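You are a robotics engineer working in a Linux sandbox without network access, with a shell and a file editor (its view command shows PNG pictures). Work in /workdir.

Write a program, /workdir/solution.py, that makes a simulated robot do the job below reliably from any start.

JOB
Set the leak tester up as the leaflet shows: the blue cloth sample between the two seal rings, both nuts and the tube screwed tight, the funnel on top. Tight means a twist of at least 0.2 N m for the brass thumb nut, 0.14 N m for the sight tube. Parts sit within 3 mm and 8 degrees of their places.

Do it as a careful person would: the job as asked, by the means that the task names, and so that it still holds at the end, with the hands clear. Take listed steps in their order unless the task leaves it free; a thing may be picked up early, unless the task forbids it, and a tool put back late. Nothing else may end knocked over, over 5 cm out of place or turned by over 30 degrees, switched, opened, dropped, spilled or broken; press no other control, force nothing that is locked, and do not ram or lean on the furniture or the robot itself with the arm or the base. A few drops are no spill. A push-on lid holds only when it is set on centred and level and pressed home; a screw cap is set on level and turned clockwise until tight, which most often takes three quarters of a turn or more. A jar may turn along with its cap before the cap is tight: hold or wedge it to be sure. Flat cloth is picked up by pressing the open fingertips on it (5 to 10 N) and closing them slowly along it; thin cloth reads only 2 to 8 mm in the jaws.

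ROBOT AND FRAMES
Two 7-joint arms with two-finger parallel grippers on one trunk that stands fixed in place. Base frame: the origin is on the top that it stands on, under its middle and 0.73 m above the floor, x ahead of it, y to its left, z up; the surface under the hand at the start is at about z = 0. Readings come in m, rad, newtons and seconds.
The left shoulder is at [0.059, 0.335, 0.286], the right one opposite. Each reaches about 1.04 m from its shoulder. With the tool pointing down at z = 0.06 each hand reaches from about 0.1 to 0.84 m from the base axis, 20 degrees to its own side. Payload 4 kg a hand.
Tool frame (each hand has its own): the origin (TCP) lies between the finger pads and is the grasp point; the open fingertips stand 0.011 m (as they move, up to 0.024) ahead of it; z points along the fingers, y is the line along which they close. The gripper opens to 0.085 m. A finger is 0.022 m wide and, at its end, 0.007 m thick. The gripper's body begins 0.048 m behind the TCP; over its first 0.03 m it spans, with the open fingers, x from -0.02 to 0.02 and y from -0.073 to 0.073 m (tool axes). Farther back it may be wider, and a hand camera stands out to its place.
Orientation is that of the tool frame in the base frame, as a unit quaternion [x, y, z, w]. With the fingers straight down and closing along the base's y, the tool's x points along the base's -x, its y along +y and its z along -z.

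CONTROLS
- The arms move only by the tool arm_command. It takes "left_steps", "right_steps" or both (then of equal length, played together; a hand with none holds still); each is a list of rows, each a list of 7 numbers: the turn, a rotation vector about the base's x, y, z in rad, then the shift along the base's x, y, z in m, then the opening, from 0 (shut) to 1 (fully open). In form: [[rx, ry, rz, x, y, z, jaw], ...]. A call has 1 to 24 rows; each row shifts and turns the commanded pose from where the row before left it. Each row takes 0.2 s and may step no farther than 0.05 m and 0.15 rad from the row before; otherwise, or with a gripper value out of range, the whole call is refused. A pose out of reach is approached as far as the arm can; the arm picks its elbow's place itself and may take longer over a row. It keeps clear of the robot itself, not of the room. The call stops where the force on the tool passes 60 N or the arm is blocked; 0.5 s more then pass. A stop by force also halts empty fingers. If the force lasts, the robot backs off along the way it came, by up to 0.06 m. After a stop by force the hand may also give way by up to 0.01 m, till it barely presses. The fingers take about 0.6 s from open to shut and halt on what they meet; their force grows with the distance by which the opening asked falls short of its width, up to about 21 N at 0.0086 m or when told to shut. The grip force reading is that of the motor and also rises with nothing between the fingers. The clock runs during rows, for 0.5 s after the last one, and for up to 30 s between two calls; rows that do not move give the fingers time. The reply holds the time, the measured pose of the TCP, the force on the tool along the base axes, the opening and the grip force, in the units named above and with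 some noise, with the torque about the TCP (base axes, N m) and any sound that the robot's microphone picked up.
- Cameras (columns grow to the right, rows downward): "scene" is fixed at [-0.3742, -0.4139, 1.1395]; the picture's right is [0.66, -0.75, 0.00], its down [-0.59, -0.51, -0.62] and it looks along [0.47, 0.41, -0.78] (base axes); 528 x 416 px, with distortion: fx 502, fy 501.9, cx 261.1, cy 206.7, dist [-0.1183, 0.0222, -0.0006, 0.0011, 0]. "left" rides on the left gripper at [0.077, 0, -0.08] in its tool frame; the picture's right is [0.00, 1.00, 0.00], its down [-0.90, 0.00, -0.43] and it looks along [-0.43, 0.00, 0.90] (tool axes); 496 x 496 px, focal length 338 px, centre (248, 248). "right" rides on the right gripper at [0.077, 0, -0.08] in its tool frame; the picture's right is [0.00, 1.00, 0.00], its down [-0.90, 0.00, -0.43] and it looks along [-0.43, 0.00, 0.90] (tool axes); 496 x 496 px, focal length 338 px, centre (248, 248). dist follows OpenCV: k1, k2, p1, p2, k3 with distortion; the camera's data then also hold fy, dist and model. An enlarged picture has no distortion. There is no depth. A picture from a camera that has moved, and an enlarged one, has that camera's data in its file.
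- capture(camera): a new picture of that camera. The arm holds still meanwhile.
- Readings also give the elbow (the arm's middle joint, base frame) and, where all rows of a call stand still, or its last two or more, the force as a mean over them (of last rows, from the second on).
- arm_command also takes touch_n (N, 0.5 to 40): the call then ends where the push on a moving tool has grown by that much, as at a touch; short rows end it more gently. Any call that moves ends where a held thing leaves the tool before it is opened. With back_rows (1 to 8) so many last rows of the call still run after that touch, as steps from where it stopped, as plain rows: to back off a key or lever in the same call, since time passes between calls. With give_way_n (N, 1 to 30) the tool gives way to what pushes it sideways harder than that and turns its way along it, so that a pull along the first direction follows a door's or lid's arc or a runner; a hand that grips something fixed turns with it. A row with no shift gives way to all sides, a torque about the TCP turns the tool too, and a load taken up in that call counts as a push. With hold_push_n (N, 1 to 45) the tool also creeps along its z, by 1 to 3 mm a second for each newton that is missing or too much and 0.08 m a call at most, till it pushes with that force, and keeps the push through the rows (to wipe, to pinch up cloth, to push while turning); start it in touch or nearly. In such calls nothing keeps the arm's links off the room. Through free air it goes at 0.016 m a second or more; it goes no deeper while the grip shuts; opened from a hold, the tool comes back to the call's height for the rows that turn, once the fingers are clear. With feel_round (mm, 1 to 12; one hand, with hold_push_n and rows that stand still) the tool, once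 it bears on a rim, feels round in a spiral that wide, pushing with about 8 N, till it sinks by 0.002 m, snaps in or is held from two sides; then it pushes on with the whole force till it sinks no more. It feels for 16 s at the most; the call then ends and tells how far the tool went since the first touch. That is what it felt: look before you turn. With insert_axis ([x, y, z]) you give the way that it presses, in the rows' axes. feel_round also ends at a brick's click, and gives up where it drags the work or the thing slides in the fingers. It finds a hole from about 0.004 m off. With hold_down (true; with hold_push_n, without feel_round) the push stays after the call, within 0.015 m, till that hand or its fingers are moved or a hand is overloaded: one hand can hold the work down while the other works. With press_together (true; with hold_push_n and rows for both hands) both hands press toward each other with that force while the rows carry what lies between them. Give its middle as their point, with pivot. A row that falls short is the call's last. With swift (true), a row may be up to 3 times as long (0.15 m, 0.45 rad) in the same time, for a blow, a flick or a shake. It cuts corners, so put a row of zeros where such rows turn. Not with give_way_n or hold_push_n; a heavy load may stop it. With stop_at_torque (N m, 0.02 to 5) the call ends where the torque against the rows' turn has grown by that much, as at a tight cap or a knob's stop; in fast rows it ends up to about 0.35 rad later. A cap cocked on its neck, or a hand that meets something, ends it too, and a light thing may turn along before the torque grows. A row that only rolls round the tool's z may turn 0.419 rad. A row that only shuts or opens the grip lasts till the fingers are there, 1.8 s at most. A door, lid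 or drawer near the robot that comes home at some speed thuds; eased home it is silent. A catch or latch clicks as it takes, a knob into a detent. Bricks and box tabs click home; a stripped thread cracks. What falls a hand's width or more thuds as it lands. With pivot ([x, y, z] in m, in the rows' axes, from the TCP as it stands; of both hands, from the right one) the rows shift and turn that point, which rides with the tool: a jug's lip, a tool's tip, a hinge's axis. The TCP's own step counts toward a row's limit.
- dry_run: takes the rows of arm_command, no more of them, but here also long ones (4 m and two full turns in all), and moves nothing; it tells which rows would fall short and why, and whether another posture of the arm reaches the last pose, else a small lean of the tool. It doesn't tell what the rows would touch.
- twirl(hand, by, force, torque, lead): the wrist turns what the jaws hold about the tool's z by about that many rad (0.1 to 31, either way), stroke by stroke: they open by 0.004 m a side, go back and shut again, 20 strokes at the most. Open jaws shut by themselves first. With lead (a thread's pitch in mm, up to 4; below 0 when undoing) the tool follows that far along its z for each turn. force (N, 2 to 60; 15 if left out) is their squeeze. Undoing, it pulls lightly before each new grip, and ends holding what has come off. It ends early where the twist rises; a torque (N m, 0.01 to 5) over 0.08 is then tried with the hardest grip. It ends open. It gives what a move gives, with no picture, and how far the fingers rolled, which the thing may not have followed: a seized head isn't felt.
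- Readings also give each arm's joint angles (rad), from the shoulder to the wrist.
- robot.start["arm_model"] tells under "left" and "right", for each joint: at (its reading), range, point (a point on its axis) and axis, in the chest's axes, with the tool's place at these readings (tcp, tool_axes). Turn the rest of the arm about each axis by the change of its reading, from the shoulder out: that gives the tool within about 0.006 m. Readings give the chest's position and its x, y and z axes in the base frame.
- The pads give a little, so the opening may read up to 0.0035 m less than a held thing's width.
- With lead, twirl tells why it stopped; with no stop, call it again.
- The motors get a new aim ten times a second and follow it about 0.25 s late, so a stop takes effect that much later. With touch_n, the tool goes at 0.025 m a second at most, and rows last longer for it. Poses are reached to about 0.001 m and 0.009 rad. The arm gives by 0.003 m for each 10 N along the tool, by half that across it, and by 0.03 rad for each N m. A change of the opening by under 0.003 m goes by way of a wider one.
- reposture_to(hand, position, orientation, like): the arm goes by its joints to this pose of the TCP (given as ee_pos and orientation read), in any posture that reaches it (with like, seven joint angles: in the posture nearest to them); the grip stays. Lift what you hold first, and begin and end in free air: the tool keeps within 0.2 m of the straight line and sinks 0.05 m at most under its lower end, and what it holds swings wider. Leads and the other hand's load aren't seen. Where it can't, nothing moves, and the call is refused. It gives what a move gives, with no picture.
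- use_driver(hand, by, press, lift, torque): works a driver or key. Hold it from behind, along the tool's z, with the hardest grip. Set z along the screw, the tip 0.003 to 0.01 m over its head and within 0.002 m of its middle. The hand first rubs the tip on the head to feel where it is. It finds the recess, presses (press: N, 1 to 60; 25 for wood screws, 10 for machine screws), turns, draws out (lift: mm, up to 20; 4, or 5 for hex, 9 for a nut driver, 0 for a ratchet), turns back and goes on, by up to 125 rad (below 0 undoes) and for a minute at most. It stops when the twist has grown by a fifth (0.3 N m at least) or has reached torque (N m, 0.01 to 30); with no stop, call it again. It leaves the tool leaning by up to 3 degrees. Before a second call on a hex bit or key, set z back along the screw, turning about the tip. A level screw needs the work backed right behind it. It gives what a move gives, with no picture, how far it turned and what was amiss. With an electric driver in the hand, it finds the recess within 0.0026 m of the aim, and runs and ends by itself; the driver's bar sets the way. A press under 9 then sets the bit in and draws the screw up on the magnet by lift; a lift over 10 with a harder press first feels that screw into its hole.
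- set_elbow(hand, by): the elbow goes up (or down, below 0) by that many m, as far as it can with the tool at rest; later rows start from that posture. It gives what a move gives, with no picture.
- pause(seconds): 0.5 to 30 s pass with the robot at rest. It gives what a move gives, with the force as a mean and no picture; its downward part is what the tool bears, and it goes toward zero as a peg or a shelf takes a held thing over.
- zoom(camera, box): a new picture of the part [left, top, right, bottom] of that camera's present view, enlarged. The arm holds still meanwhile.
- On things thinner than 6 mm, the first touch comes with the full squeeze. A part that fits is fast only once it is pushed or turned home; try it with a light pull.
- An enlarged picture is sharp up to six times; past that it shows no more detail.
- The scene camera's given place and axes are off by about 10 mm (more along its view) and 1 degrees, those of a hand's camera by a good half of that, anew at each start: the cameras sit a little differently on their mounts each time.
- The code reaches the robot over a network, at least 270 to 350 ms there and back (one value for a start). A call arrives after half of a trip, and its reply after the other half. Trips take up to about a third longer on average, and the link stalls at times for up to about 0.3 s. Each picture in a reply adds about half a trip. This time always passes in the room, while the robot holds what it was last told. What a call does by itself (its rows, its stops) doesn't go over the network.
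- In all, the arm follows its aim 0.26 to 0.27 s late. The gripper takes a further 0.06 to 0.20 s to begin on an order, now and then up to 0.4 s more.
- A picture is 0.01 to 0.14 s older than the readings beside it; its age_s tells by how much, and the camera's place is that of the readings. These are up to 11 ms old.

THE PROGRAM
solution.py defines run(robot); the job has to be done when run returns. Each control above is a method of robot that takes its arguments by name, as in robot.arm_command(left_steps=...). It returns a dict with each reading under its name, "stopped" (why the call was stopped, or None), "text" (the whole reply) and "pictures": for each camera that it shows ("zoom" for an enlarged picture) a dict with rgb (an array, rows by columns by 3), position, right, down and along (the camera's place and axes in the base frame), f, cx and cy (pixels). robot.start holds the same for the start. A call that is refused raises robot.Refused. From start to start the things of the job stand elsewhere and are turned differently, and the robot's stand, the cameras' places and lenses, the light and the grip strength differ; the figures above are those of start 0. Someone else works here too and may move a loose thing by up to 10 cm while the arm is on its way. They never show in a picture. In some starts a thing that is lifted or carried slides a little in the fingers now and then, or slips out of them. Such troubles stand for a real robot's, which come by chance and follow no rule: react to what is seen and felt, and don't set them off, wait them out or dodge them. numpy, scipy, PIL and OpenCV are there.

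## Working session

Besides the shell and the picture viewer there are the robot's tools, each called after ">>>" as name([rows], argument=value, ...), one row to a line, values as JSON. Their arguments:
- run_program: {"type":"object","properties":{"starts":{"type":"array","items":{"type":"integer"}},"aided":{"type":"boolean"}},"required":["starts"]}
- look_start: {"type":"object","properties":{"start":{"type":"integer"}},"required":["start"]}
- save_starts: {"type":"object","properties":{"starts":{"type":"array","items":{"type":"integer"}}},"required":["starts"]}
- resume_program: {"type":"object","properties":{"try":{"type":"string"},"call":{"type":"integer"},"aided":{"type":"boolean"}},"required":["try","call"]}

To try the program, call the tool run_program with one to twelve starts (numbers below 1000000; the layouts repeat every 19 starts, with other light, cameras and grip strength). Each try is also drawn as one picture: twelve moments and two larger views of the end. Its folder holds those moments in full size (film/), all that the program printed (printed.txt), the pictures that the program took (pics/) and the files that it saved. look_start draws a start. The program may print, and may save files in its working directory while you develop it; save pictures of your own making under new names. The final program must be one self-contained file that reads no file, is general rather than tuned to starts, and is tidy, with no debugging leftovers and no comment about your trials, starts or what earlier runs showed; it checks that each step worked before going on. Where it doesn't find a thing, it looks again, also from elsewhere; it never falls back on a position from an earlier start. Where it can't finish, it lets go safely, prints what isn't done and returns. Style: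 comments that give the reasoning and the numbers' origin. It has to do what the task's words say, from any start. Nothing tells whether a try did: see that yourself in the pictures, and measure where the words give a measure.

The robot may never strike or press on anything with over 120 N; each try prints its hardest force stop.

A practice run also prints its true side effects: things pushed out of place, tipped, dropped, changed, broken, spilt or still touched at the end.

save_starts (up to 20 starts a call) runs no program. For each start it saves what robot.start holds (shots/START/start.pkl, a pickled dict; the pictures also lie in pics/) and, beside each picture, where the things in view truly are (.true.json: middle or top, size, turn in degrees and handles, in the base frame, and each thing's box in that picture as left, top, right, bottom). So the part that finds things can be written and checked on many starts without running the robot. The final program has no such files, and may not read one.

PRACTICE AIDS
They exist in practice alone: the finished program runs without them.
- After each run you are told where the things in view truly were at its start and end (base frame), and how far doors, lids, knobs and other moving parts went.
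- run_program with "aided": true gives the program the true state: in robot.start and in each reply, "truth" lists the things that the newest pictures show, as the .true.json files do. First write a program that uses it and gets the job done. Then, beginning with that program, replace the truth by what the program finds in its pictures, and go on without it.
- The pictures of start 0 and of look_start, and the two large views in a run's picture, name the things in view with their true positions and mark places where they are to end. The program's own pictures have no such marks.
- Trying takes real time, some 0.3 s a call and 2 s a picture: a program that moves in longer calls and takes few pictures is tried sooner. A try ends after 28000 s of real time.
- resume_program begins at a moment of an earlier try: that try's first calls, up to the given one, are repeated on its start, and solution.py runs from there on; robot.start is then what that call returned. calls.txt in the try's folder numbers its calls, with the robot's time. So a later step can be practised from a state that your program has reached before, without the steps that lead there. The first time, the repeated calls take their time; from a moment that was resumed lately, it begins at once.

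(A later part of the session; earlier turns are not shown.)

```bash
cd /workdir && cat src/g_job.py
```

```text
# ---------------------------------------------------------------- the job

class Step(typing.NamedTuple):
    """A step of the leaflet; lengths in mm, heights above the table."""
    name: str
    x: float            # along the base
    seat: float         # the part's underside when it is home
    entry: float        # the top of what guides it there
    guide: str
    start: float = 0    # for a screwed part: its underside where the thread takes
    pitch: float = 0
    twist: float = 0    # to tighten it with (N m): half again what the job asks for


STEPS = [
    Step('drip cup', 0, 15, 21, 'base'),
    Step('spacer post', -STUD, 15, 98, 'base'),
    Step('spacer post', STUD, 15, 98, 'base'),
    Step('pinned plate', 0, 55, 98, 'base'),
    Step('seal ring', 0, 64, 77.5, 'pinned plate'),
    Step('sample hoop', 0, 69, 77.5, 'pinned plate'),
    Step('seal ring', 0, 74, 77.5, 'pinned plate'),
    Step('socket plate', 0, 79, 98, 'base'),
    Step('thumb nut', -STUD, 88, 98, 'base', 93.6, 1, 0.3),
    Step('thumb nut', STUD, 88, 98, 'base', 93.6, 1, 0.3),
    Step('sight tube', 0, 88, 100, 'socket plate', 93.6, 2, 0.21),
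    Step('funnel', 0, 212, 228, 'sight tube'),
]
WANTED = collections.Counter(['leaflet', 'base', 'parts board', *(step.name for step in STEPS)])
# Where the hands look for things: arm, azimuth from its shoulder (outward positive), the wrist's radius, lean.
LOOKOUTS = [(1, -0.8, 0.26, 0.25), (1, -0.1, 0.26, 0.25), (0, -0.7, 0.26, 0.25), (0, 0.0, 0.26, 0.25), (0, 0.7, 0.26, 0.25),
            (0, 1.2, 0.27, 0.0), (0, 0.3, 0.42, 0.25), (0, -0.3, 0.42, 0.25), (0, -1.2, 0.27, 0.0),
            (1, -1.2, 0.27, 0.0), (1, -0.5, 0.42, 0.25), (1, 0.5, 0.27, 0.1)]


class Job:
    def __init__(self, robot):
        self.robot = robot
        self.arms = [Arm(robot, 'left'), Arm(robot, 'right')]
        self.bench = Bench([(0, 0), *(arm.shoulder for arm in self.arms)])
        self.arm = self.arms[0]     # the one at work
        self.part = None            # the thing it works on
        self.plan = None            # how
        self.in_hand = None         # that thing's pose in the tool's frame, while it is held
        self.fitted = {}            # step: its part on the tester
        self.tight = set()          # the steps whose part has been screwed tight

    # -- getting about

    def held(self):
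        return [self.part] if self.in_hand else []

    def clearance(self, poses):
        space, gap = Space(self.bench, *self.held()), max(self.arm.gap, self.arm.jaw * FULL_GAP)
        return (space.clearance(pose, gap, self.in_hand and (self.part.shape, self.in_hand)) for pose in poses)

    def travel(self, goal):
        """Takes the lowest route that is clear, so that a part that slips out has not far to fall."""
        arm, asked = self.arm, 0
        ends = list(zip((arm.pose, goal), self.clearance((arm.pose, goal))))
        for height, pull_in in itertools.product(min(arm.pose.p[2], goal.p[2]) + np.arange(12) * 0.03, (0, 0.08)):
            route = arm.route(arm.pose, goal, height, pull_in)
            margins = [min(0.018, *(clear - 3 * MM + 0.1 * length(pose.p - end.p) for end, clear in ends)) for pose in route]
            if asked < 6 and all(clear > margin for clear, margin in zip(self.clearance(route), margins)):
                asked += 1
                if arm.can_follow(route):
                    arm.follow(route)
                    if length(arm.pose.p - goal.p) >= 0.01: dev('SHORT', ((arm.pose.p - goal.p) * 1e3).round(), arm.text[:150])  # DEV
                    return not arm.stopped and length(arm.pose.p - goal.p) < 0.01
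        return False

    def travel_near(self, poses, margin=0.02):
        """Goes to the first of these poses that is possible."""
        poses = [pose for pose in poses if self.arm.strain(pose) < math.inf]
        return any(clear > margin and self.travel(pose) for pose, clear in zip(poses, self.clearance(poses)))

    def go(self, goal):
        if not self.travel(goal):
            self.arm.failures.append(goal)
            raise Trouble(f'the {self.arm.side} hand finds no way to {goal.p.round(2)}')

    def rise(self, height=RISE, **options):
        self.arm.straight(self.arm.pose.moved(way_out(self.arm.pose) * height), step=0.012, **options)

    def park(self, arm):
        """Moves the arm to its own side, as far round as the wall allows."""
        if not arm.parked:
            self.arm = arm
            self.travel_near([arm.posed(a * arm.outward, 0.28, 0.3, arm.outward) for a in np.arange(1.0, -0.5, -0.2)], 0.03)
            arm.parked = True

    def use(self, arm):
        self.park(self.arms[arm is self.arms[0]])
        self.arm, arm.parked = arm, False

    # -- looking for things

    def look_at(self, point, distance, twist, aside=0.0, half_width=None):
        """A picture of the point from high up (the tube may stand anywhere), near that twist if the arm can."""
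        options = []
        for more, lean in itertools.product(np.arange(-3, 4) * 0.4, (0.0, 0.25, -0.25, 0.5)):
            tool = Pose(R=tool_axes(bearing(point - self.arm.shoulder) - twist - more, lean))
            tool = tool.moved(point - (tool * CAMERA)((aside, -0.1 * distance, distance)))
            options.append((abs(more) + abs(lean) + self.arm.strain(tool), tool))
        if self.travel_near([tool for _, tool in sorted(options, key=lambda option: option[0]) if tool.p[2] > 0.19]):
            return [self.arm.look(point if half_width else None, half_width)]
        return []

    def look_round(self, lookouts, offset=0.0):
        views = []
        for index, azimuth, radius, lean in lookouts:
            self.use(self.arms[index])
            azimuth = (azimuth - offset) * self.arm.outward
            pointing = heading(azimuth) * math.sin(lean) - Z * math.cos(lean)
            if self.travel_near([self.arm.posed(azimuth, radius, 0.31, 0.0, pointing)]):
                views.append(self.arm.look())
        return views

    def recognise(self, views, names=tuple(LOOKS)):
        """Looks in the pictures for what is missing of these; returns whether all is there now."""
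        chart = Chart(views, [(t.shape, t.pose) for t in self.bench.things if t.name in ('leaflet', 'column')])
        for name in names:
            if len(self.bench.all(name)) < WANTED[name]:
                find(self.bench, chart, name, WANTED[name] - len(self.bench.all(name)))
                dev('find', name, [(t.middle.round(3), round(t.pose.axis[2], 2), round(t.dev[0], 2)) for t in self.bench.all(name) if not t.fitted])  # DEV
        return all(len(self.bench.all(name)) == WANTED[name] for name in names)

    def survey(self):
        """Finds the leaflet first, since it tells where the wall is, then the base, then all the rest."""
        TAG[0] = 'start'  # DEV
        views = [arm.view(self.robot.start['pictures'][arm.side]) for arm in self.arms]
        TAG[0] = 'survey'  # DEV
        for self.arm in self.arms:
            if not self.recognise(views, ['leaflet']):
                for azimuth in (bearing(self.arm.wrist(self.arm.pose)), -0.7 * self.arm.outward):
                    if self.travel_near([self.arm.posed(azimuth, 0.27, 0.33)]):
                        views.append(self.arm.look())
        views += self.look_round(LOOKOUTS[:5])
        if not self.recognise(views, ['leaflet', 'base']):
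            views += self.look_round(LOOKOUTS, 0.3)
            self.recognise(views, ['leaflet', 'base'])
        if not self.bench.one('base'):
            raise Trouble('the base is nowhere to be seen')
        TAG[0] = 'calib'  # DEV
        for arm in self.arms:
            self.calibrate(arm, [view for view in views if view.mount is arm.mount])
        for leaflet in self.bench.all('leaflet'):
            likeness(self.bench, leaflet, views)
        TAG[0] = 'survey2'  # DEV
        self.recognise(views + self.look_round(LOOKOUTS[:4:-1]))

    def calibrate(self, arm, views):
        """The cameras sit some 5 mm off their given places. The base, seen from all round, tells how."""
        self.use(arm)
        for more in (0.0, 0.4):
            for twist, distance, aside in ((-1.6, 0.3, 0.06), (-0.5, 0.36, -0.09), (0.5, 0.3, 0.08), (1.6, 0.3, -0.05)):
                views += self.look_at(self.bench.one('base').pose(Z * 0.03), distance, twist + more, aside, 0.125)
            fit = calibrate(self.bench, views)
            dev('calib', arm.side, len(views), (arm.mount * 1e3).round(1), round(fit, 2))  # DEV
            if fit > 0.7:
                return
            arm.mount[:] = 0
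        raise Trouble(f'the {arm.side} camera does not show the base as it should')

    def close_views(self, point):
        return [view for twist in (-0.9, 0.9) for view in self.look_at(point * (1, 1, 0) + Z * 0.02, 0.36, twist)]

    def review(self, views):
        """Follows up the loose things that these pictures should show and don't: they have been moved."""
        for thing in self.bench.others(*self.bench.tester(), *self.held()):
            known = thing.pose
            if thing.name in LOOKS and showing(self.bench, thing, views) and likeness(self.bench, thing, views) < 0.6:
                dev('doubt', thing.name)  # DEV
                self.bench.things.remove(thing)
                if not self.recognise(views, [thing.name]):
                    self.bench.things.append(thing)     # till it is seen elsewhere, keep clear of its place
            thing.pose = known

    def seek(self, step):
        """Looks for the step's part: where it was last, then all round, then all round from other places."""
        TAG[0] = 'seek'  # DEV
        views = self.close_views(self.part.middle) if self.part else []
        self.part = None
        for offset in (None, 0.0, 0.3):
            if offset is not None:
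                views += self.look_round(LOOKOUTS, offset)
                self.review(views)
            if self.fell_into_place(step, views) or self.recognise(views, [step.name]):
                return
        if all(thing.fitted for thing in self.bench.all(step.name)):
            raise Lost(f'the {step.name} is nowhere to be seen')

    def fell_into_place(self, step, views):
        thing = Thing(step.name, standing(self.seat(step), (step.start or step.seat) * MM))
        thing.fitted, expected = True, thing.pose
        if likeness(self.bench, thing, views) < 0.8 or not near(thing.pose, expected):
            return False
        self.bench.things.append(thing)
        self.fitted[step] = thing
        return True

    # -- handling

    def beside(self, hover):
        """Poses near this one that give a second angle of view."""
        shifts = [hover.R @ shift * (1, 1, 0) + Z * 0.02 for shift in (Y * 0.07, Y * -0.07, X * 0.06, X * -0.06)]
        shifts[:2] = sorted(shifts[:2], key=lambda shift: length(hover.p + shift - self.arm.pose.p))
        return [hover.moved(shift) for shift in (*shifts, Z * 0.08)]

    def reach(self, grip, play):
        """Measures the part from close by and brings the open fingers round it."""
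        arm, thing = self.arm, self.part
        arm.jaw = min(1.0, (width(thing.name) + play) / FULL_GAP)
        out, half_width = way_out(thing.pose * grip), thing.shape.size / 2 + 0.012
        hover = (thing.pose * grip).moved(out * RISE)
        views = [arm.look(thing.middle, half_width)] if self.travel_near(self.beside(hover), 0.015) else []
        self.go(hover)
        views.append(arm.look(thing.middle, half_width))
        pose, match = locate(self.bench, thing, views, 0.012)
        dev('found', ((pose.p - thing.pose.p) * 1e3).round(1), 'z %.1f' % (pose.p[2] * 1e3), pose.axis.round(2), round(match, 2))  # DEV
        if match < 0.3:
            raise Trouble(f'the {thing.name} is not where it was')
        thing.pose = pose
        grasp = pose * grip
        arm.settle(grasp.moved(out * RISE), 1.5 * MM, 5 * MM)
        arm.straight(grasp.moved(out * 2 * MM), touch_n=5)
        if length(arm.pose.p - grasp.p) > (4 if arm.stopped else 6) * MM:
            arm.failures.append(grasp)
            raise Trouble(f'the fingers were held up on their way to the {thing.name}')
        arm.settle(grasp, 0.4 * MM, 0.5 * MM)

    def pick(self):
        arm, thing, planned = self.arm, self.part, self.plan.grip.inverse()
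        self.reach(self.plan.grip, self.plan.play)
        seen = arm.pose.inverse() * thing.pose
        arm.open_to(0)
        dev('gap %.1f' % (arm.gap * 1e3), ((seen.p - planned.p) * 1e3).round(1), arm.force)  # DEV
        if not -5 * MM < arm.gap - width(thing.name) < 2 * MM:
            raise Trouble(f'the fingers closed to {arm.gap / MM:.0f} mm and not on the {thing.name}')
        # Closing brings the part to the middle between the pads and squares it with them.
        self.in_hand = planned.moved((seen.p - planned.p) * (1, 0, 1))
        self.rise(0.012, touch_n=12)
        if arm.stopped:
            self.in_hand = None
            raise Trouble(f'the {thing.name} is stuck')
        self.rise(RISE - 0.012)

    def look_at_part(self, pose):
        return self.arm.look(pose(self.part.shape.middle), self.part.shape.size / 2 + 0.008)

    def carried(self):
        return self.arm.pose * self.in_hand

    def check_hold(self, view):
        """Measures how the part sits in the fingers. It may have slid down or swung about the closing
        line, or have been pushed along the pads before they closed. Returns whether it was recognised."""
        body, start, (x, y, z) = [(self.part.shape, Pose())], self.carried(), self.arm.pose.R.T
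        tips = Pose(self.arm.pose(Z * (fingertip(self.arm.gap) - 4 * MM)))

        def judged(pose):
            return search([view], body, [pose], 0, 1)[0], pose

        match, pose = judged(refine([view], body, start, freedoms([x * MM, y * 0.3 * MM, z * 0.3 * MM], [y * 0.01]))[0])
        guesses = [tips.moved(Z * -down, y * angle) * tips.inverse() * start
                   for down in np.arange(0, 0.016, 0.001) for angle in np.arange(-5, 6) * 0.06]
        guesses += [start.moved(np.cross(y, Z) * way) for way in np.arange(-0.5, 0.5, 0.01) * self.part.shape.size]
        free = freedoms([x * 2 * MM, y * 0.3 * MM, z * 2 * MM], [y * 0.05])
        slid = judged(refine([view], body, search([view], body, guesses, 0, 1)[1], free)[0])
        dev('hold', (start.local(pose.p) * 1e3).round(1), round(match, 2))  # DEV
        if slid[0] > match + 0.07: dev('slid', (start.local(slid[1].p) * 1e3).round(1), turn_of(start.R.T @ slid[1].R)[1].round(2), round(slid[0], 2))  # DEV
        if slid[0] > match + 0.17:      # by chance it scores up to 0.12 better
            match, pose = slid
        self.in_hand = self.arm.pose.inverse() * pose
        return match > 0.3

    def check_tester(self, views, span=0.006):
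        """Measures where the tester stands now; returns whether the pictures show it there."""
        base, parts = self.bench.one('base').pose, self.bench.tester()
        bodies = [(t.shape, base.inverse() * t.pose) for t in parts]
        others = self.bench.bodies(*parts, *self.held()) + [(t.shape, self.carried()) for t in self.held()]
        _, pose = search(views, bodies, [base * level(0, 0, 0, a * span) for a in (0, -5, 5)], span, span / 10, others)
        pose, fit = refine(views, bodies, pose, freedoms([X * 0.01, Y * 0.01], [Z * 0.02]), others)
        dev('tester', ((pose.p - base.p) * 1e3)[:2].round(1), '%.3f' % wrap(pose.yaw - base.yaw), round(fit, 2))  # DEV
        if fit > 0.5:
            self.move_tester(pose)
        return fit > 0.5

    def move_tester(self, pose):
        change = pose * self.bench.one('base').pose.inverse()
        for part in self.bench.tester():
            part.pose = change * part.pose

    def find_tester(self):
        """Looks for the tester afresh, in case it has been moved."""
        TAG[0] = 'seek tester'  # DEV
        base = self.bench.one('base').pose
        views = self.close_views(base.p)
        rest = Bench([])
        rest.things = self.bench.others(*self.bench.tester(), *self.held())
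        find(rest, Chart(views, []), 'base', 1)
        for found in rest.all('base'):
            self.move_tester(min(found.pose, found.pose * level(0, 0, 0, math.pi), key=lambda p: abs(wrap(p.yaw - base.yaw))))
        self.check_tester(views)

    def seat(self, step):
        guide, base = self.bench.one(step.guide), self.bench.one('base').pose
        centre = guide.pose((0, 0, guide.shape.high[2]))
        return level(*centre[:2], step.seat * MM, base.yaw) * level(step.x * MM, 0)

    def press_down(self, floor, push=4):
        """Lets the hand creep down, which holds its line better than rows do, till the part is borne.

        Returns how far above that floor it then is. The creep is 1.6 mm a row.
        """
        arm = self.arm
        for _ in range(5):
            before = self.carried().p[2]
            arm.play(arm.still(int(np.clip(4 + (before - floor) / (1.6 * MM), 4, 24))), hold_push_n=push, insert_axis=[0, 0, -1])
            now = self.carried().p[2]
            if arm.stopped or arm.force[2] > push / 2 or before - now < 0.5 * MM or now < floor - 4 * MM:
                break
        dev('press %.1f' % (now * 1e3), arm.force)  # DEV
        return now - floor

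    def let_go(self, play):
        self.part.pose, self.in_hand = self.carried(), None
        self.arm.open_to(width(self.part.name) + play)

    def stand_down(self, planner, rest):
        """Leaves the part on a free spot of the table."""
        arm, thing = self.arm, self.part
        _, end = planner.spot_for(arm, self.in_hand.inverse(), rest)
        if not end:
            raise Trouble(f'there is no free spot for the {thing.name}')
        self.go(end.moved(Z * 0.04) * self.in_hand.inverse())
        self.check_hold(self.look_at_part(self.carried()))
        above = end.moved(Z * 8 * MM) * self.in_hand.inverse()
        arm.straight(above, touch_n=5)
        if not arm.stopped:
            arm.settle(above, 2 * MM, 3 * MM)
        self.press_down(end.p[2], 3)
        self.let_go(WIDE if thing.pose.axis[2] > 0.9 else NARROW)
        thing.pose = at_rest(self.bench, thing, thing.pose)
        self.rise()

    def fit(self, planner, step):
        """Puts the part in the hand onto the tester."""
        arm, thing, end = self.arm, self.part, planner.seatings[self.arm][1]
        spin = self.seat(step).inverse() * end
        high, low = max(step.entry, 98) + 20, step.start or step.seat

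        def tool_for(z):
            return standing(self.seat(step) * spin, z * MM) * self.in_hand.inverse()

        # A plate or the funnel hides its seat from right above.
        views = []
        if thing.shape.size > 0.08 and step.name != 'sight tube' and self.travel_near(self.beside(tool_for(high)), 0.015):
            views.append(arm.look(self.seat(step).p, 0.11))
            there = self.check_tester(views)
        self.go(tool_for(high))
        view = arm.look(self.seat(step).p + Z * 0.02 if not views else self.carried()(thing.shape.middle), 0.09)
        if not self.check_hold(view) or length((self.in_hand.p - grip_on(step.name).inverse().p)[:2]) > 0.012:
            raise Trouble(f'the {step.name} sits badly in the fingers')
        if not (there if views else self.check_tester([view])):
            self.find_tester()
            self.go(tool_for(high))
        arm.settle(tool_for(high), 1.5 * MM, 5 * MM)
        arm.straight(tool_for(step.entry + 5), step=0.012)
        arm.settle(tool_for(step.entry + 5), 0.35 * MM, 1.5 * MM)
        short = self.press_down(low * MM)
        if short > 2 * MM and step.twist:       # a thread's first turn catches on the rim; a twist lets it drop in
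            arm.play([[0, 0, -0.15, 0, 0, 0, 0]] * 5 + arm.still(2), hold_push_n=4, insert_axis=[0, 0, -1])
            short = self.press_down(low * MM)
        if short > 2 * MM:
            arm.play(arm.still(2), hold_push_n=8, feel_round=3)
            short = self.press_down(low * MM)
        if abs(short) > 2.5 * MM:
            arm.failures.append(arm.pose)
            raise Trouble(f'the {step.name} stops {short / MM:.0f} mm above its place')
        if step.twist:
            thing.pose, thing.fitted = standing(self.seat(step), low * MM), True
            self.fitted[step], self.in_hand = thing, None
            self.twirl(step)
        else:
            self.let_go(NARROW)
            thing.pose, thing.fitted = self.seat(step) * spin, True
            self.rise(max(RISE, (high - step.seat) * MM))
            self.check_seat(step)

    def check_seat(self, step):
        thing = self.part
        free = freedoms([X * 2 * MM, Y * 2 * MM], [X * 0.003, Y * 0.003, Z * 0.02])
        pose, fit = refine([self.look_at_part(thing.pose)], [(thing.shape, Pose())], thing.pose, free,
                           self.bench.bodies(thing), COARSE + FINE)
        dev('seated', ((pose.p - thing.pose.p) * 1e3)[:2].round(1), round(fit, 2))  # DEV
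        if fit < 0.45 or not near(pose, thing.pose):
            raise Trouble(f'the {step.name} does not sit as it should')
        thing.pose = pose
        self.fitted[step] = thing

    # -- threads

    def twirl(self, step):
        """Screws the part between the fingers down and lifts the hand off it.

        The socket plate rocks on the rings, so a nut stops as it meets the plate till the other nut is on.
        """
        arm, thing = self.arm, self.part
        alone = step.name == 'thumb nut' and sum(nut.fitted for nut in self.bench.all(step.name)) < 2
        lowest, total = step.seat - (0.2 if alone else 5), 0.0
        while (angle := (thing.pose.p[2] / MM - lowest) / step.pitch * 2 * math.pi) > 0.5 and step not in self.tight:
            reply = self.robot.twirl(hand=arm.side, by=min(angle, 31), torque=step.twist, lead=step.pitch)
            arm.read(reply)
            arm.jaw = min(1.0, arm.gap / FULL_GAP + 0.01)
            total += reply['fingers rolled']
            thing.pose = thing.pose.moved(Z * -max(reply['fingers rolled'], 0.3) / (2 * math.pi) * step.pitch * MM)
            dev('twirl %.1f/%.1f' % ((arm.pose * grip_on(step.name).inverse()).p[2] * 1e3, thing.pose.p[2] * 1e3), (arm.stopped or '')[:70], round(reply['fingers rolled'], 1), reply['strokes'])  # DEV
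            slips_at = re.search(r'at about ([\d.]+) N m', arm.stopped or '')
            if 'rose to the torque' in (arm.stopped or '') or slips_at and float(slips_at[1]) > 0.8 * step.twist:
                self.tight.add(step)
            elif arm.stopped:
                raise Trouble(f'turning the {step.name}: {arm.stopped}')
        if step in self.tight and thing.pose.p[2] > (step.seat + 2.5) * MM:
            self.undo(step)
            raise Trouble(f'the {step.name} binds before it is down')
        if total > 1.5:     # more than the pads' give: it has turned, which changes the load on the other nut
            self.tight -= {other for other in STEPS if other.name == step.name and other != step}
        if not (alone or step in self.tight):
            raise Trouble(f'the {step.name} turns without getting tight')
        arm.open_to(width(step.name) + WIDE)
        self.rise()
        self.check_seat(step)

    def undo(self, step):
        """Takes a part that has gone on crooked off its thread again."""
        arm, thing = self.arm, self.part
        self.tight.discard(step)
        arm.read(self.robot.twirl(hand=arm.side, by=-20, torque=2 * step.twist, lead=-step.pitch))
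        arm.open_to(0)
        self.rise(0.01, touch_n=8)
        if not arm.stopped:
            thing.fitted, self.in_hand = False, grip_on(step.name).inverse()
            del self.fitted[step]

    def tighten(self, step, afresh):
        self.part = self.fitted[step]
        if afresh:
            self.find_tester()
        planner = Planner(self.bench, self.arms, self.part, self.part.pose)
        if not planner.takers:
            raise Trouble(f'no hand gets at the {step.name}')
        self.use(min(planner.takers, key=lambda arm: planner.seatings[arm][0] + 0.3 * arm.parked))
        dev('\n%d' % self.robot.clock, 'tighten', self.arm.side)  # DEV
        TAG[0] = 'tighten'  # DEV
        self.part.pose = planner.seatings[self.arm][1]
        self.reach(grip_on(step.name), WIDE)
        self.twirl(step)

    # -- a step

    def attempt(self, step, afresh):
        regrip = afresh and self.in_hand
        if not self.in_hand:
            if all(t.fitted for t in self.bench.all(step.name)) or self.part not in [None, *self.bench.things]:
                self.seek(step)
                if step in self.fitted:
                    return
            plans = [(*Planner(self.bench, self.arms, t, self.seat(step)).best(), t)
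                     for t in self.bench.all(step.name) if not t.fitted]
            cost, self.plan, self.part = min(plans, key=lambda plan: plan[0])
            if not self.plan:
                raise Trouble(f'no hand can take the {step.name} where it lies')
            self.part.pose = self.plan.pose
            dev('\n%d' % self.robot.clock, step.name, self.plan.arm.side, 'relay' if self.plan.rest else '', 'cost %.1f lean %.1f' % (cost, turn_of(self.plan.grip.R @ DOWN)[1]), 'narrow' * (self.plan.play < WIDE))  # DEV
            self.use(self.plan.arm)
            TAG[0] = 'pick ' + step.name  # DEV
            self.pick()
        TAG[0] = 'place ' + step.name  # DEV
        self.part.pose = self.carried()
        planner = Planner(self.bench, self.arms, self.part, self.seat(step))
        if self.plan.rest or regrip or self.arm not in planner.takers:
            self.stand_down(planner, self.plan.rest or resting(step.name, 0))
        else:
            self.fit(planner, step)

    def recover(self):
        """Gets the hand clear. A part that is neither in it nor on its thread may be anywhere now."""
        arm = self.arm
        if self.in_hand and arm.gap < EMPTY:
            self.part.pose, self.in_hand = self.carried(), None
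        if not self.in_hand:
            arm.open_to(arm.gap + NARROW)
            if self.part in self.bench.things and self.part not in self.fitted.values():
                self.bench.things.remove(self.part)
        try:
            self.rise(max(0.03, 0.17 - arm.pose.p[2]))
        except Trouble:
            self.recover()

    def persist(self, step, action, finished):
        """Repeats the action till the step is finished. After every second failure it is told to start afresh."""
        failures, afresh = 0, False
        for _ in range(14):
            try:
                if finished():
                    return
                action(step, afresh)
                afresh = False
            except Trouble as trouble:
                print(f'{step.name}: {trouble}')
                NOTES.append(f'{self.robot.clock:.0f} {trouble}'.replace('the ', ''))  # DEV
                failures += 1
                afresh = failures % 2 == 0
                self.recover()
        if not finished():
            raise Lost(f'the {step.name} has failed {failures} times')

    def assemble(self):
        self.survey()
        for step in STEPS:
            self.part = None
            self.persist(step, self.attempt, lambda: step in self.fitted)
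            screwed = [other for other in STEPS if other.twist and other.name == step.name]
            for other in screwed * 3 if step in screwed[-1:] else ():
                self.persist(other, self.tighten, lambda: other in self.tight)
            self.tight.update(screwed if step in screwed[-1:] else ())      # three rounds leave nothing to gain
        TAG[0] = 'end'  # DEV
        if not self.check_tester(self.close_views(self.bench.one('base').pose.p)):
            raise Lost('the finished tester does not look as it should')

    def clear_away(self):
        """Puts down what the hand still holds and takes both hands away from the tester."""
        if self.in_hand:
            try:
                planner = Planner(self.bench, self.arms, self.part, self.part.pose)
                self.stand_down(planner, self.plan.rest or resting(self.part.name, 0))
            except Trouble:
                self.arm.straight(self.arm.pose.moved(Z * -self.arm.pose.p[2]), touch_n=3)
                self.let_go(WIDE)
                self.rise()
        for arm in self.arms:
            self.park(arm)

    def run(self):
        for stage in (self.assemble, self.clear_away):
            try:
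                stage()
            except (Lost, Trouble, self.robot.Refused) as error:
                print(f'Stopped: {error}')
        left = [f'fit the {step.name}' for step in STEPS if step not in self.fitted]
        left += [f'tighten the {step.name}' for step in STEPS if step.twist and step not in self.tight]
        print('Not done: ' + ', '.join(left) if left else 'The leak tester is set up.')


class Lost(Exception):
    """The job can't go on."""


def near(pose, place):
    """Within what the job allows: 3 mm and 8 degrees."""
    return length(pose.p - place.p) < 3 * MM and pose.axis @ place.axis > math.cos(math.radians(8))
```

```bash
cd /workdir && cat src/a_geom.py src/b_parts.py
```

```text
import collections
import functools
import itertools
import math
import re
import typing

import cv2
import numpy as np
from scipy.spatial import cKDTree
from scipy.spatial.transform import Rotation

MM = 0.001
X, Y, Z = np.eye(3)


# ---------------------------------------------------------------- geometry

def turn(vector):
    return Rotation.from_rotvec(vector).as_matrix()


def turn_of(R):
    return Rotation.from_matrix(R).as_rotvec()


def length(v):
    return float(np.linalg.norm(v))


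def unit(v):
    return v / np.maximum(np.linalg.norm(v, axis=-1, keepdims=True), 1e-12)


def wrap(angle):
    return (angle + math.pi) % (2 * math.pi) - math.pi


def heading(angle):
    return np.array([math.cos(angle), math.sin(angle), 0.0])


def bearing(v):
    return math.atan2(v[1], v[0])


def swing(a, b):
    """The smallest rotation that takes the direction a to b."""
    axis = np.cross(a, b)
    return turn(unit(axis if length(axis) > 1e-9 else X) * math.atan2(length(axis), a @ b))


class Pose:
    """A frame: origin p, axes in the columns of R."""

    def __init__(self, p=(0, 0, 0), R=np.eye(3)):
        self.p, self.R = np.array(p, float), np.array(R, float)

    def __mul__(self, other):
        return Pose(self.p + self.R @ other.p, self.R @ other.R)

    def __call__(self, points):
        return np.asarray(points) @ self.R.T + self.p

    def local(self, points):
        return (np.asarray(points) - self.p) @ self.R

    def inverse(self):
        return Pose(-self.R.T @ self.p, self.R.T)

    def moved(self, shift, rotation=(0, 0, 0)):
        return Pose(self.p + shift, turn(rotation) @ self.R)

    @property
    def axis(self):
        return self.R[:, 2]

    @property
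    def yaw(self):
        return bearing(self.R[:, 0])


def level(x, y, z=0.0, yaw=0.0):
    return Pose((x, y, z), turn(Z * yaw))


class Shape:
    """A solid, given in mm: rounds and bores (x, y, z0, z1, r0, r1) and boxes (x0, x1, y0, y1, z0, z1).

    Above the height clear_from it is transparent. Its colour is taken within the box patch, else all over.
    """

    def __init__(self, rounds=(), bores=(), boxes=(), clear_from=1000, patch=None):
        self.rounds, self.bores, self.boxes = (np.reshape(a, (-1, 6)) * MM for a in (rounds, bores, boxes))
        self.clear_from = clear_from * MM
        spans = [(x - max(r), x + max(r), y - max(r), y + max(r), z0, z1) for x, y, z0, z1, *r in self.rounds]
        spans = np.array(spans + list(self.boxes))
        self.low, self.high = spans[:, ::2].min(0), spans[:, 1::2].max(0)
        self.middle, self.size = (self.low + self.high) / 2, length(self.high - self.low)
        self.patch = np.reshape(patch, (3, 2)).T * MM if patch else (self.low, self.high)

    def holds(self, P):
        """Which points lie inside, by 0.1 mm or more so that grazing rays pass."""
        x, y, z = np.moveaxis(P, -1, 0)

        def in_round(cx, cy, z0, z1, r0, r1, more):
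            r = r0 + (r1 - r0) * (z - z0) / (z1 - z0) + more
            return (z > z0 - more) & (z < z1 + more) & ((x - cx) ** 2 + (y - cy) ** 2 < r * r)

        inside = np.zeros(x.shape, bool)
        for part in self.rounds:
            inside |= in_round(*part, -0.1 * MM)
        for box in self.boxes:
            inside |= ((P > box[::2] + 0.1 * MM) & (P < box[1::2] - 0.1 * MM)).all(-1)
        for part in self.bores:
            inside &= ~in_round(*part, 0.1 * MM)
        return inside

    def hides(self, P, eye):
        """Which points this solid hides from the eye (all in its own frame)."""
        ray = unit(eye - P) + 1e-12
        a, b = (self.low - P) / ray, (self.high - P) / ray
        near = np.maximum(np.minimum(a, b).max(1), 0.5 * MM)
        far = np.minimum(np.maximum(a, b).min(1), np.linalg.norm(eye - P, axis=1))
        hidden = far > near
        steps = near[hidden, None] + (far - near)[hidden, None] * np.linspace(0, 1, 40) ** 1.5
        along = P[hidden, None] + ray[hidden, None] * steps[..., None]
        hidden[hidden] = (self.holds(along) & (along[..., 2] < self.clear_from)).any(1)
        return hidden

    def edges(self, eye, step):
        """Points along the edges and silhouettes that the eye sees, and their directions."""
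        pieces = []

        def line(a, b):
            a, b = np.array(a), np.array(b)
            n = round(length(b - a) / step)
            pieces.append(np.c_[a + np.outer((np.arange(n) + 0.5) / max(n, 1), b - a), np.tile(unit(b - a), (n, 1))])

        rims = {(x, y, z, r) for x, y, z0, z1, r0, r1 in [*self.rounds, *self.bores] for z, r in ((z0, r0), (z1, r1))}
        for x, y, z, r in sorted(rims):
            a = np.linspace(0, 2 * np.pi, max(8, int(2 * np.pi * r / step)), endpoint=False)
            pieces.append(np.c_[x + r * np.cos(a), y + r * np.sin(a), z + 0 * a, -np.sin(a), np.cos(a), 0 * a])
        for x, y, z0, z1, r0, r1 in self.rounds:
            d = eye - (x, y, z0)
            grazing = (r0 + (r1 - r0) / (z1 - z0) * d[2]) / max(length(d[:2]), 1e-9)
            for side in (-1, 1) if abs(grazing) < 1 else ():
                out = heading(bearing(d) + side * math.acos(grazing))
                line(out * r0 + (x, y, z0), out * r1 + (x, y, z1))
        for x0, x1, y0, y1, z0, z1 in self.boxes:
            corners = [(x0, y0), (x1, y0), (x1, y1), (x0, y1)]
            for i, z in itertools.product(range(4), {z0, z1}):
                line((*corners[i], z), (*corners[i - 1], z))
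        found = np.vstack(pieces)
        found = found[~self.hides(found[:, :3], eye)]
        return found[:, :3], found[:, 3:]

    def skin(self):
        """Points some 5 mm apart on the surface, for clearances."""
        def spread(a, b):
            return np.linspace(a, b, 1 + math.ceil((b - a) / (5 * MM)))

        points = []
        for x, y, z0, z1, r0, r1 in self.rounds:
            for z in spread(z0, z1):
                r = np.interp(z, (z0, z1), (r0, r1))
                points += [heading(a / r) * r + (x, y, z) for a in spread(0, 2 * np.pi * r)]
        for x0, x1, y0, y1, z0, z1 in self.boxes:
            points += itertools.product(spread(x0, x1), spread(y0, y1), {z0, z1})
        return np.array(points)

    def filling(self):
        """Some 300 points spread through the solid."""
        points = np.random.default_rng(0).uniform(*self.patch, (5000, 3))
        return points[self.holds(points)][:300]

    def distance(self, P):
        """From the boxes to the nearest of the points; below 0 where one lies inside."""
        out = np.maximum(self.boxes[:, ::2] - P[:, None], P[:, None] - self.boxes[:, 1::2])
        return (np.linalg.norm(np.maximum(out, 0), axis=2) + np.minimum(out.max(2), 0)).min(initial=1.0)

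    def corners(self):
        return np.array([c for b in self.boxes for c in itertools.product(b[:2], b[2:4], b[4:])])

    def crate(self):
        """The box round it."""
        return Shape(boxes=[np.c_[self.low, self.high].ravel() / MM])


# ---------------------------------------------------------------- the things

# All sizes (mm) are measured in enlarged pictures. A part's origin is the middle of its underside.
STUD = 60   # from the base's middle to each stud
HOLES = [(s * STUD, 0, 0, 9, 3.85, 3.85) for s in (-1, 1)]
SHAPES = {
    'base': Shape(boxes=[(-95, 95, -55, 55, 4.8, 14.4)],
                  rounds=[(0, 0, 15, 20.4, 24.9, 24.9)]
                  + [(s * STUD, 0, *r) for s in (-1, 1) for r in ((15, 96, 3, 3), (96, 98, 3, 1.9))],
                  bores=[(0, 0, 15, 20.4, 21.9, 21.9)]),
    'drip cup': Shape(rounds=[(0, 0, 0, 26, 19.9, 20.5)], bores=[(0, 0, 3, 26, 17, 17.5)]),
    'spacer post': Shape(rounds=[(0, 0, 0, 39.8, 8.95, 8.95)], bores=[(0, 0, 0, 39.8, 3.85, 3.85)]),
    'pinned plate': Shape(boxes=[(-75, 75, -28, 28, 0, 8.8)], bores=HOLES + [(0, 0, 0, 9, 16.1, 16.1)],
                          rounds=[(a * 17.7, b * 17.7, 9, 21, 2, 2) for a in (-1, 1) for b in (-1, 1)]),
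    'seal ring': Shape(rounds=[(0, 0, 0.6, 4.5, 22, 22)], bores=[(0, 0, 0.6, 4.5, 15, 15)]),
    'sample hoop': Shape(rounds=[(0, 0, 0.6, 4.6, 22, 22)], bores=[(0, 0, 4.6 - 0.01, 4.6, 19.15, 19.15)]),
    'socket plate': Shape(boxes=[(-75, 75, -28, 28, 0.3, 8.7)], rounds=[(0, 0, 9, 20.5, 19.9, 19.9)],
                          bores=HOLES + [(0, 0, 9, 20.5, 15.6, 15.6), (0, 0, 0, 9, 12.4, 12.4)]),
    'thumb nut': Shape(rounds=[(0, 0, 4.2, 13.9, 13.3, 13.3), (0, 0, 0, 4.2, 8, 8)], bores=[(0, 0, 0, 14, 3.4, 3.4)]),
    'sight tube': Shape(rounds=[(0, 0, 0, 20, 15, 15), (0, 0, 20, 140, 15, 15)], clear_from=20,
                        bores=[(0, 0, 0, 20, 12, 12), (0, 0, 20, 140, 12, 12)]),
    'funnel': Shape(rounds=[(0, 0, 0.3, 16, 10.8, 10.8), (0, 0, 16, 34.5, 16.6, 28), (0, 0, 34.5, 44, 28, 28)],
                    bores=[(0, 0, 34.5, 44, 25.5, 25.5), (0, 0, 18.5, 34.5, 7.8, 25.5)]),
    # With the tube's peg, the funnel's holder and three pedestals.
    'parts board': Shape(boxes=[(-105, 105, -72.4, 72.4, 0, 8)], bores=[(45, 37.5, 12, 28, 12, 12)],
                         rounds=[(-45, 37.5, 8, 22.5, 10.6, 10.6), (45, 37.5, 8, 28, 15.7, 15.7)]
                         + [(x, -36.5, 8, 16, 19, 19) for x in (-70, 0, 70)]),
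    # In the plane of the sheet: the card, and the printed panel "from above" with funnel and nuts.
    'leaflet': Shape(boxes=[(-210, 210, 6, 307, -2, 0), (61, 179, 17.5, 86, 0, 0)], patch=(108, 132, 39, 63, -2, 0),
                     rounds=[(x, 51, 0, 0.01, r, r) for x, r in ((82.5, 8.5), (120, 17.5), (157.5, 8.5))]),
    # The robot's own fixed parts, taken generously.
    'column': Shape(rounds=[(0, 0, 0, 360, 50, 50)]),
}


class Look(typing.NamedTuple):
    tint: tuple         # see View.tints
    match: float        # how well its outline matches a picture of it as a rule; less for steel and glass
    tilts: tuple = (0,)     # in degrees: the ways in which it can rest


LOOKS = {
    'leaflet': Look((-0.8, 0.67, -0.6), 0.75),
    'base': Look((-0.7, 0, 0), 0.75),
    'parts board': Look((-0.5, 0.25, -0.3), 0.65),
    'pinned plate': Look((0.3, 0.03, -0.08), 0.72),
    'socket plate': Look((-0.4, 0, 0), 0.72),
    'funnel': Look((-0.75, 0.7, -0.9), 0.65, (0, 63, 180)),
    'sample hoop': Look((-0.7, -0.1, 0.7), 0.8),
    'seal ring': Look((-1.15, 0.07, -0.07), 0.86),
    'thumb nut': Look((-0.3, 0.23, -0.9), 0.7, (0, 90, 180)),
    'sight tube': Look((-0.3, -0.08, 0), 0.6, (0, 90)),
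    'drip cup': Look((-0.1, 0, -0.05), 0.78, (0, 90, 180)),
    'spacer post': Look((0, -0.07, 0), 0.6, (0, 90)),
}
SAME_BOTH_WAYS = 'base', 'pinned plate', 'socket plate', 'spacer post'
TINT_RANGE = 0.5, 0.25, 0.4     # what light and camera can change
# The heights of the level tops on which another thing can lie.
TOPS = {'parts board': (8, 12, 16), 'base': (15,), 'pinned plate': (9,), 'socket plate': (9,)}
# Per part (mm): its width between the pads, the heights between which it is that wide, and the height of the
# fingertips. They stay above its underside, so that the part and not the fingers meets its seat.
GRIPS = {
    'drip cup': (40.8, 0, 26, 12), 'spacer post': (18, 0, 40, 22), 'pinned plate': (56, 0, 9, 1.5),
    'socket plate': (56, 0, 9, 1.5), 'seal ring': (44, 0, 5, 0.5), 'sample hoop': (44, 0, 5, 0.5),
    'thumb nut': (26.6, 4, 14, 4.5), 'sight tube': (30, 0, 140, 105), 'funnel': (56, 34, 44, 33),
}
SHEET = turn(X * math.radians(60))      # the leaflet leans back by 30 degrees
LEAFLET_DEPTH = 0.195                   # from its front edge to its prop's foot; the wall is behind that


def fingertip(gap):
    """How far the fingertips stand ahead of the TCP at an opening (felt on the table)."""
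    return float(np.interp(gap, (0, 0.025, 0.0424, 0.059, 0.072, 0.0853), (24, 23.8, 22.3, 19.1, 15.7, 11))) * MM


FINGER_BOXES = 6


@functools.lru_cache(maxsize=None)
def hand_shape(gap_mm):
    """The hand in its tool frame, as one hand's camera shows the other."""
    w, tip = gap_mm / 2, fingertip(gap_mm * MM) / MM
    fingers = [(-half, half, *sorted((s * w, s * (w + thick))), tip - top, tip - end) for s in (-1, 1)
               for half, thick, top, end in ((11, 7.5, 10, 0), (11, 14, 40, 10), (18, 34, 72, 40))]
    return Shape(boxes=[
        *fingers,
        (-20, 20, -73, 73, -102, -48),      # knuckles
        *((-x, x, -y, y, -340, -100) for x, y in ((38, 20), (31, 31), (20, 38))),     # the round wrist
        (38, 96, -15, 15, -126, -82),       # camera on its stalk
        (-58, -26, -18, 18, -120, -84),     # the block opposite
        (28, 74, -50, 50, -166, -138)])     # the wrist's sensor bar


@functools.lru_cache(maxsize=None)
def fingers_shape(gap_mm):
    """What of the hand its own camera sees, 1 mm larger all round."""
    return Shape(boxes=hand_shape(gap_mm).boxes[:FINGER_BOXES + 1] / MM + np.tile((-1, 1), 3))
```

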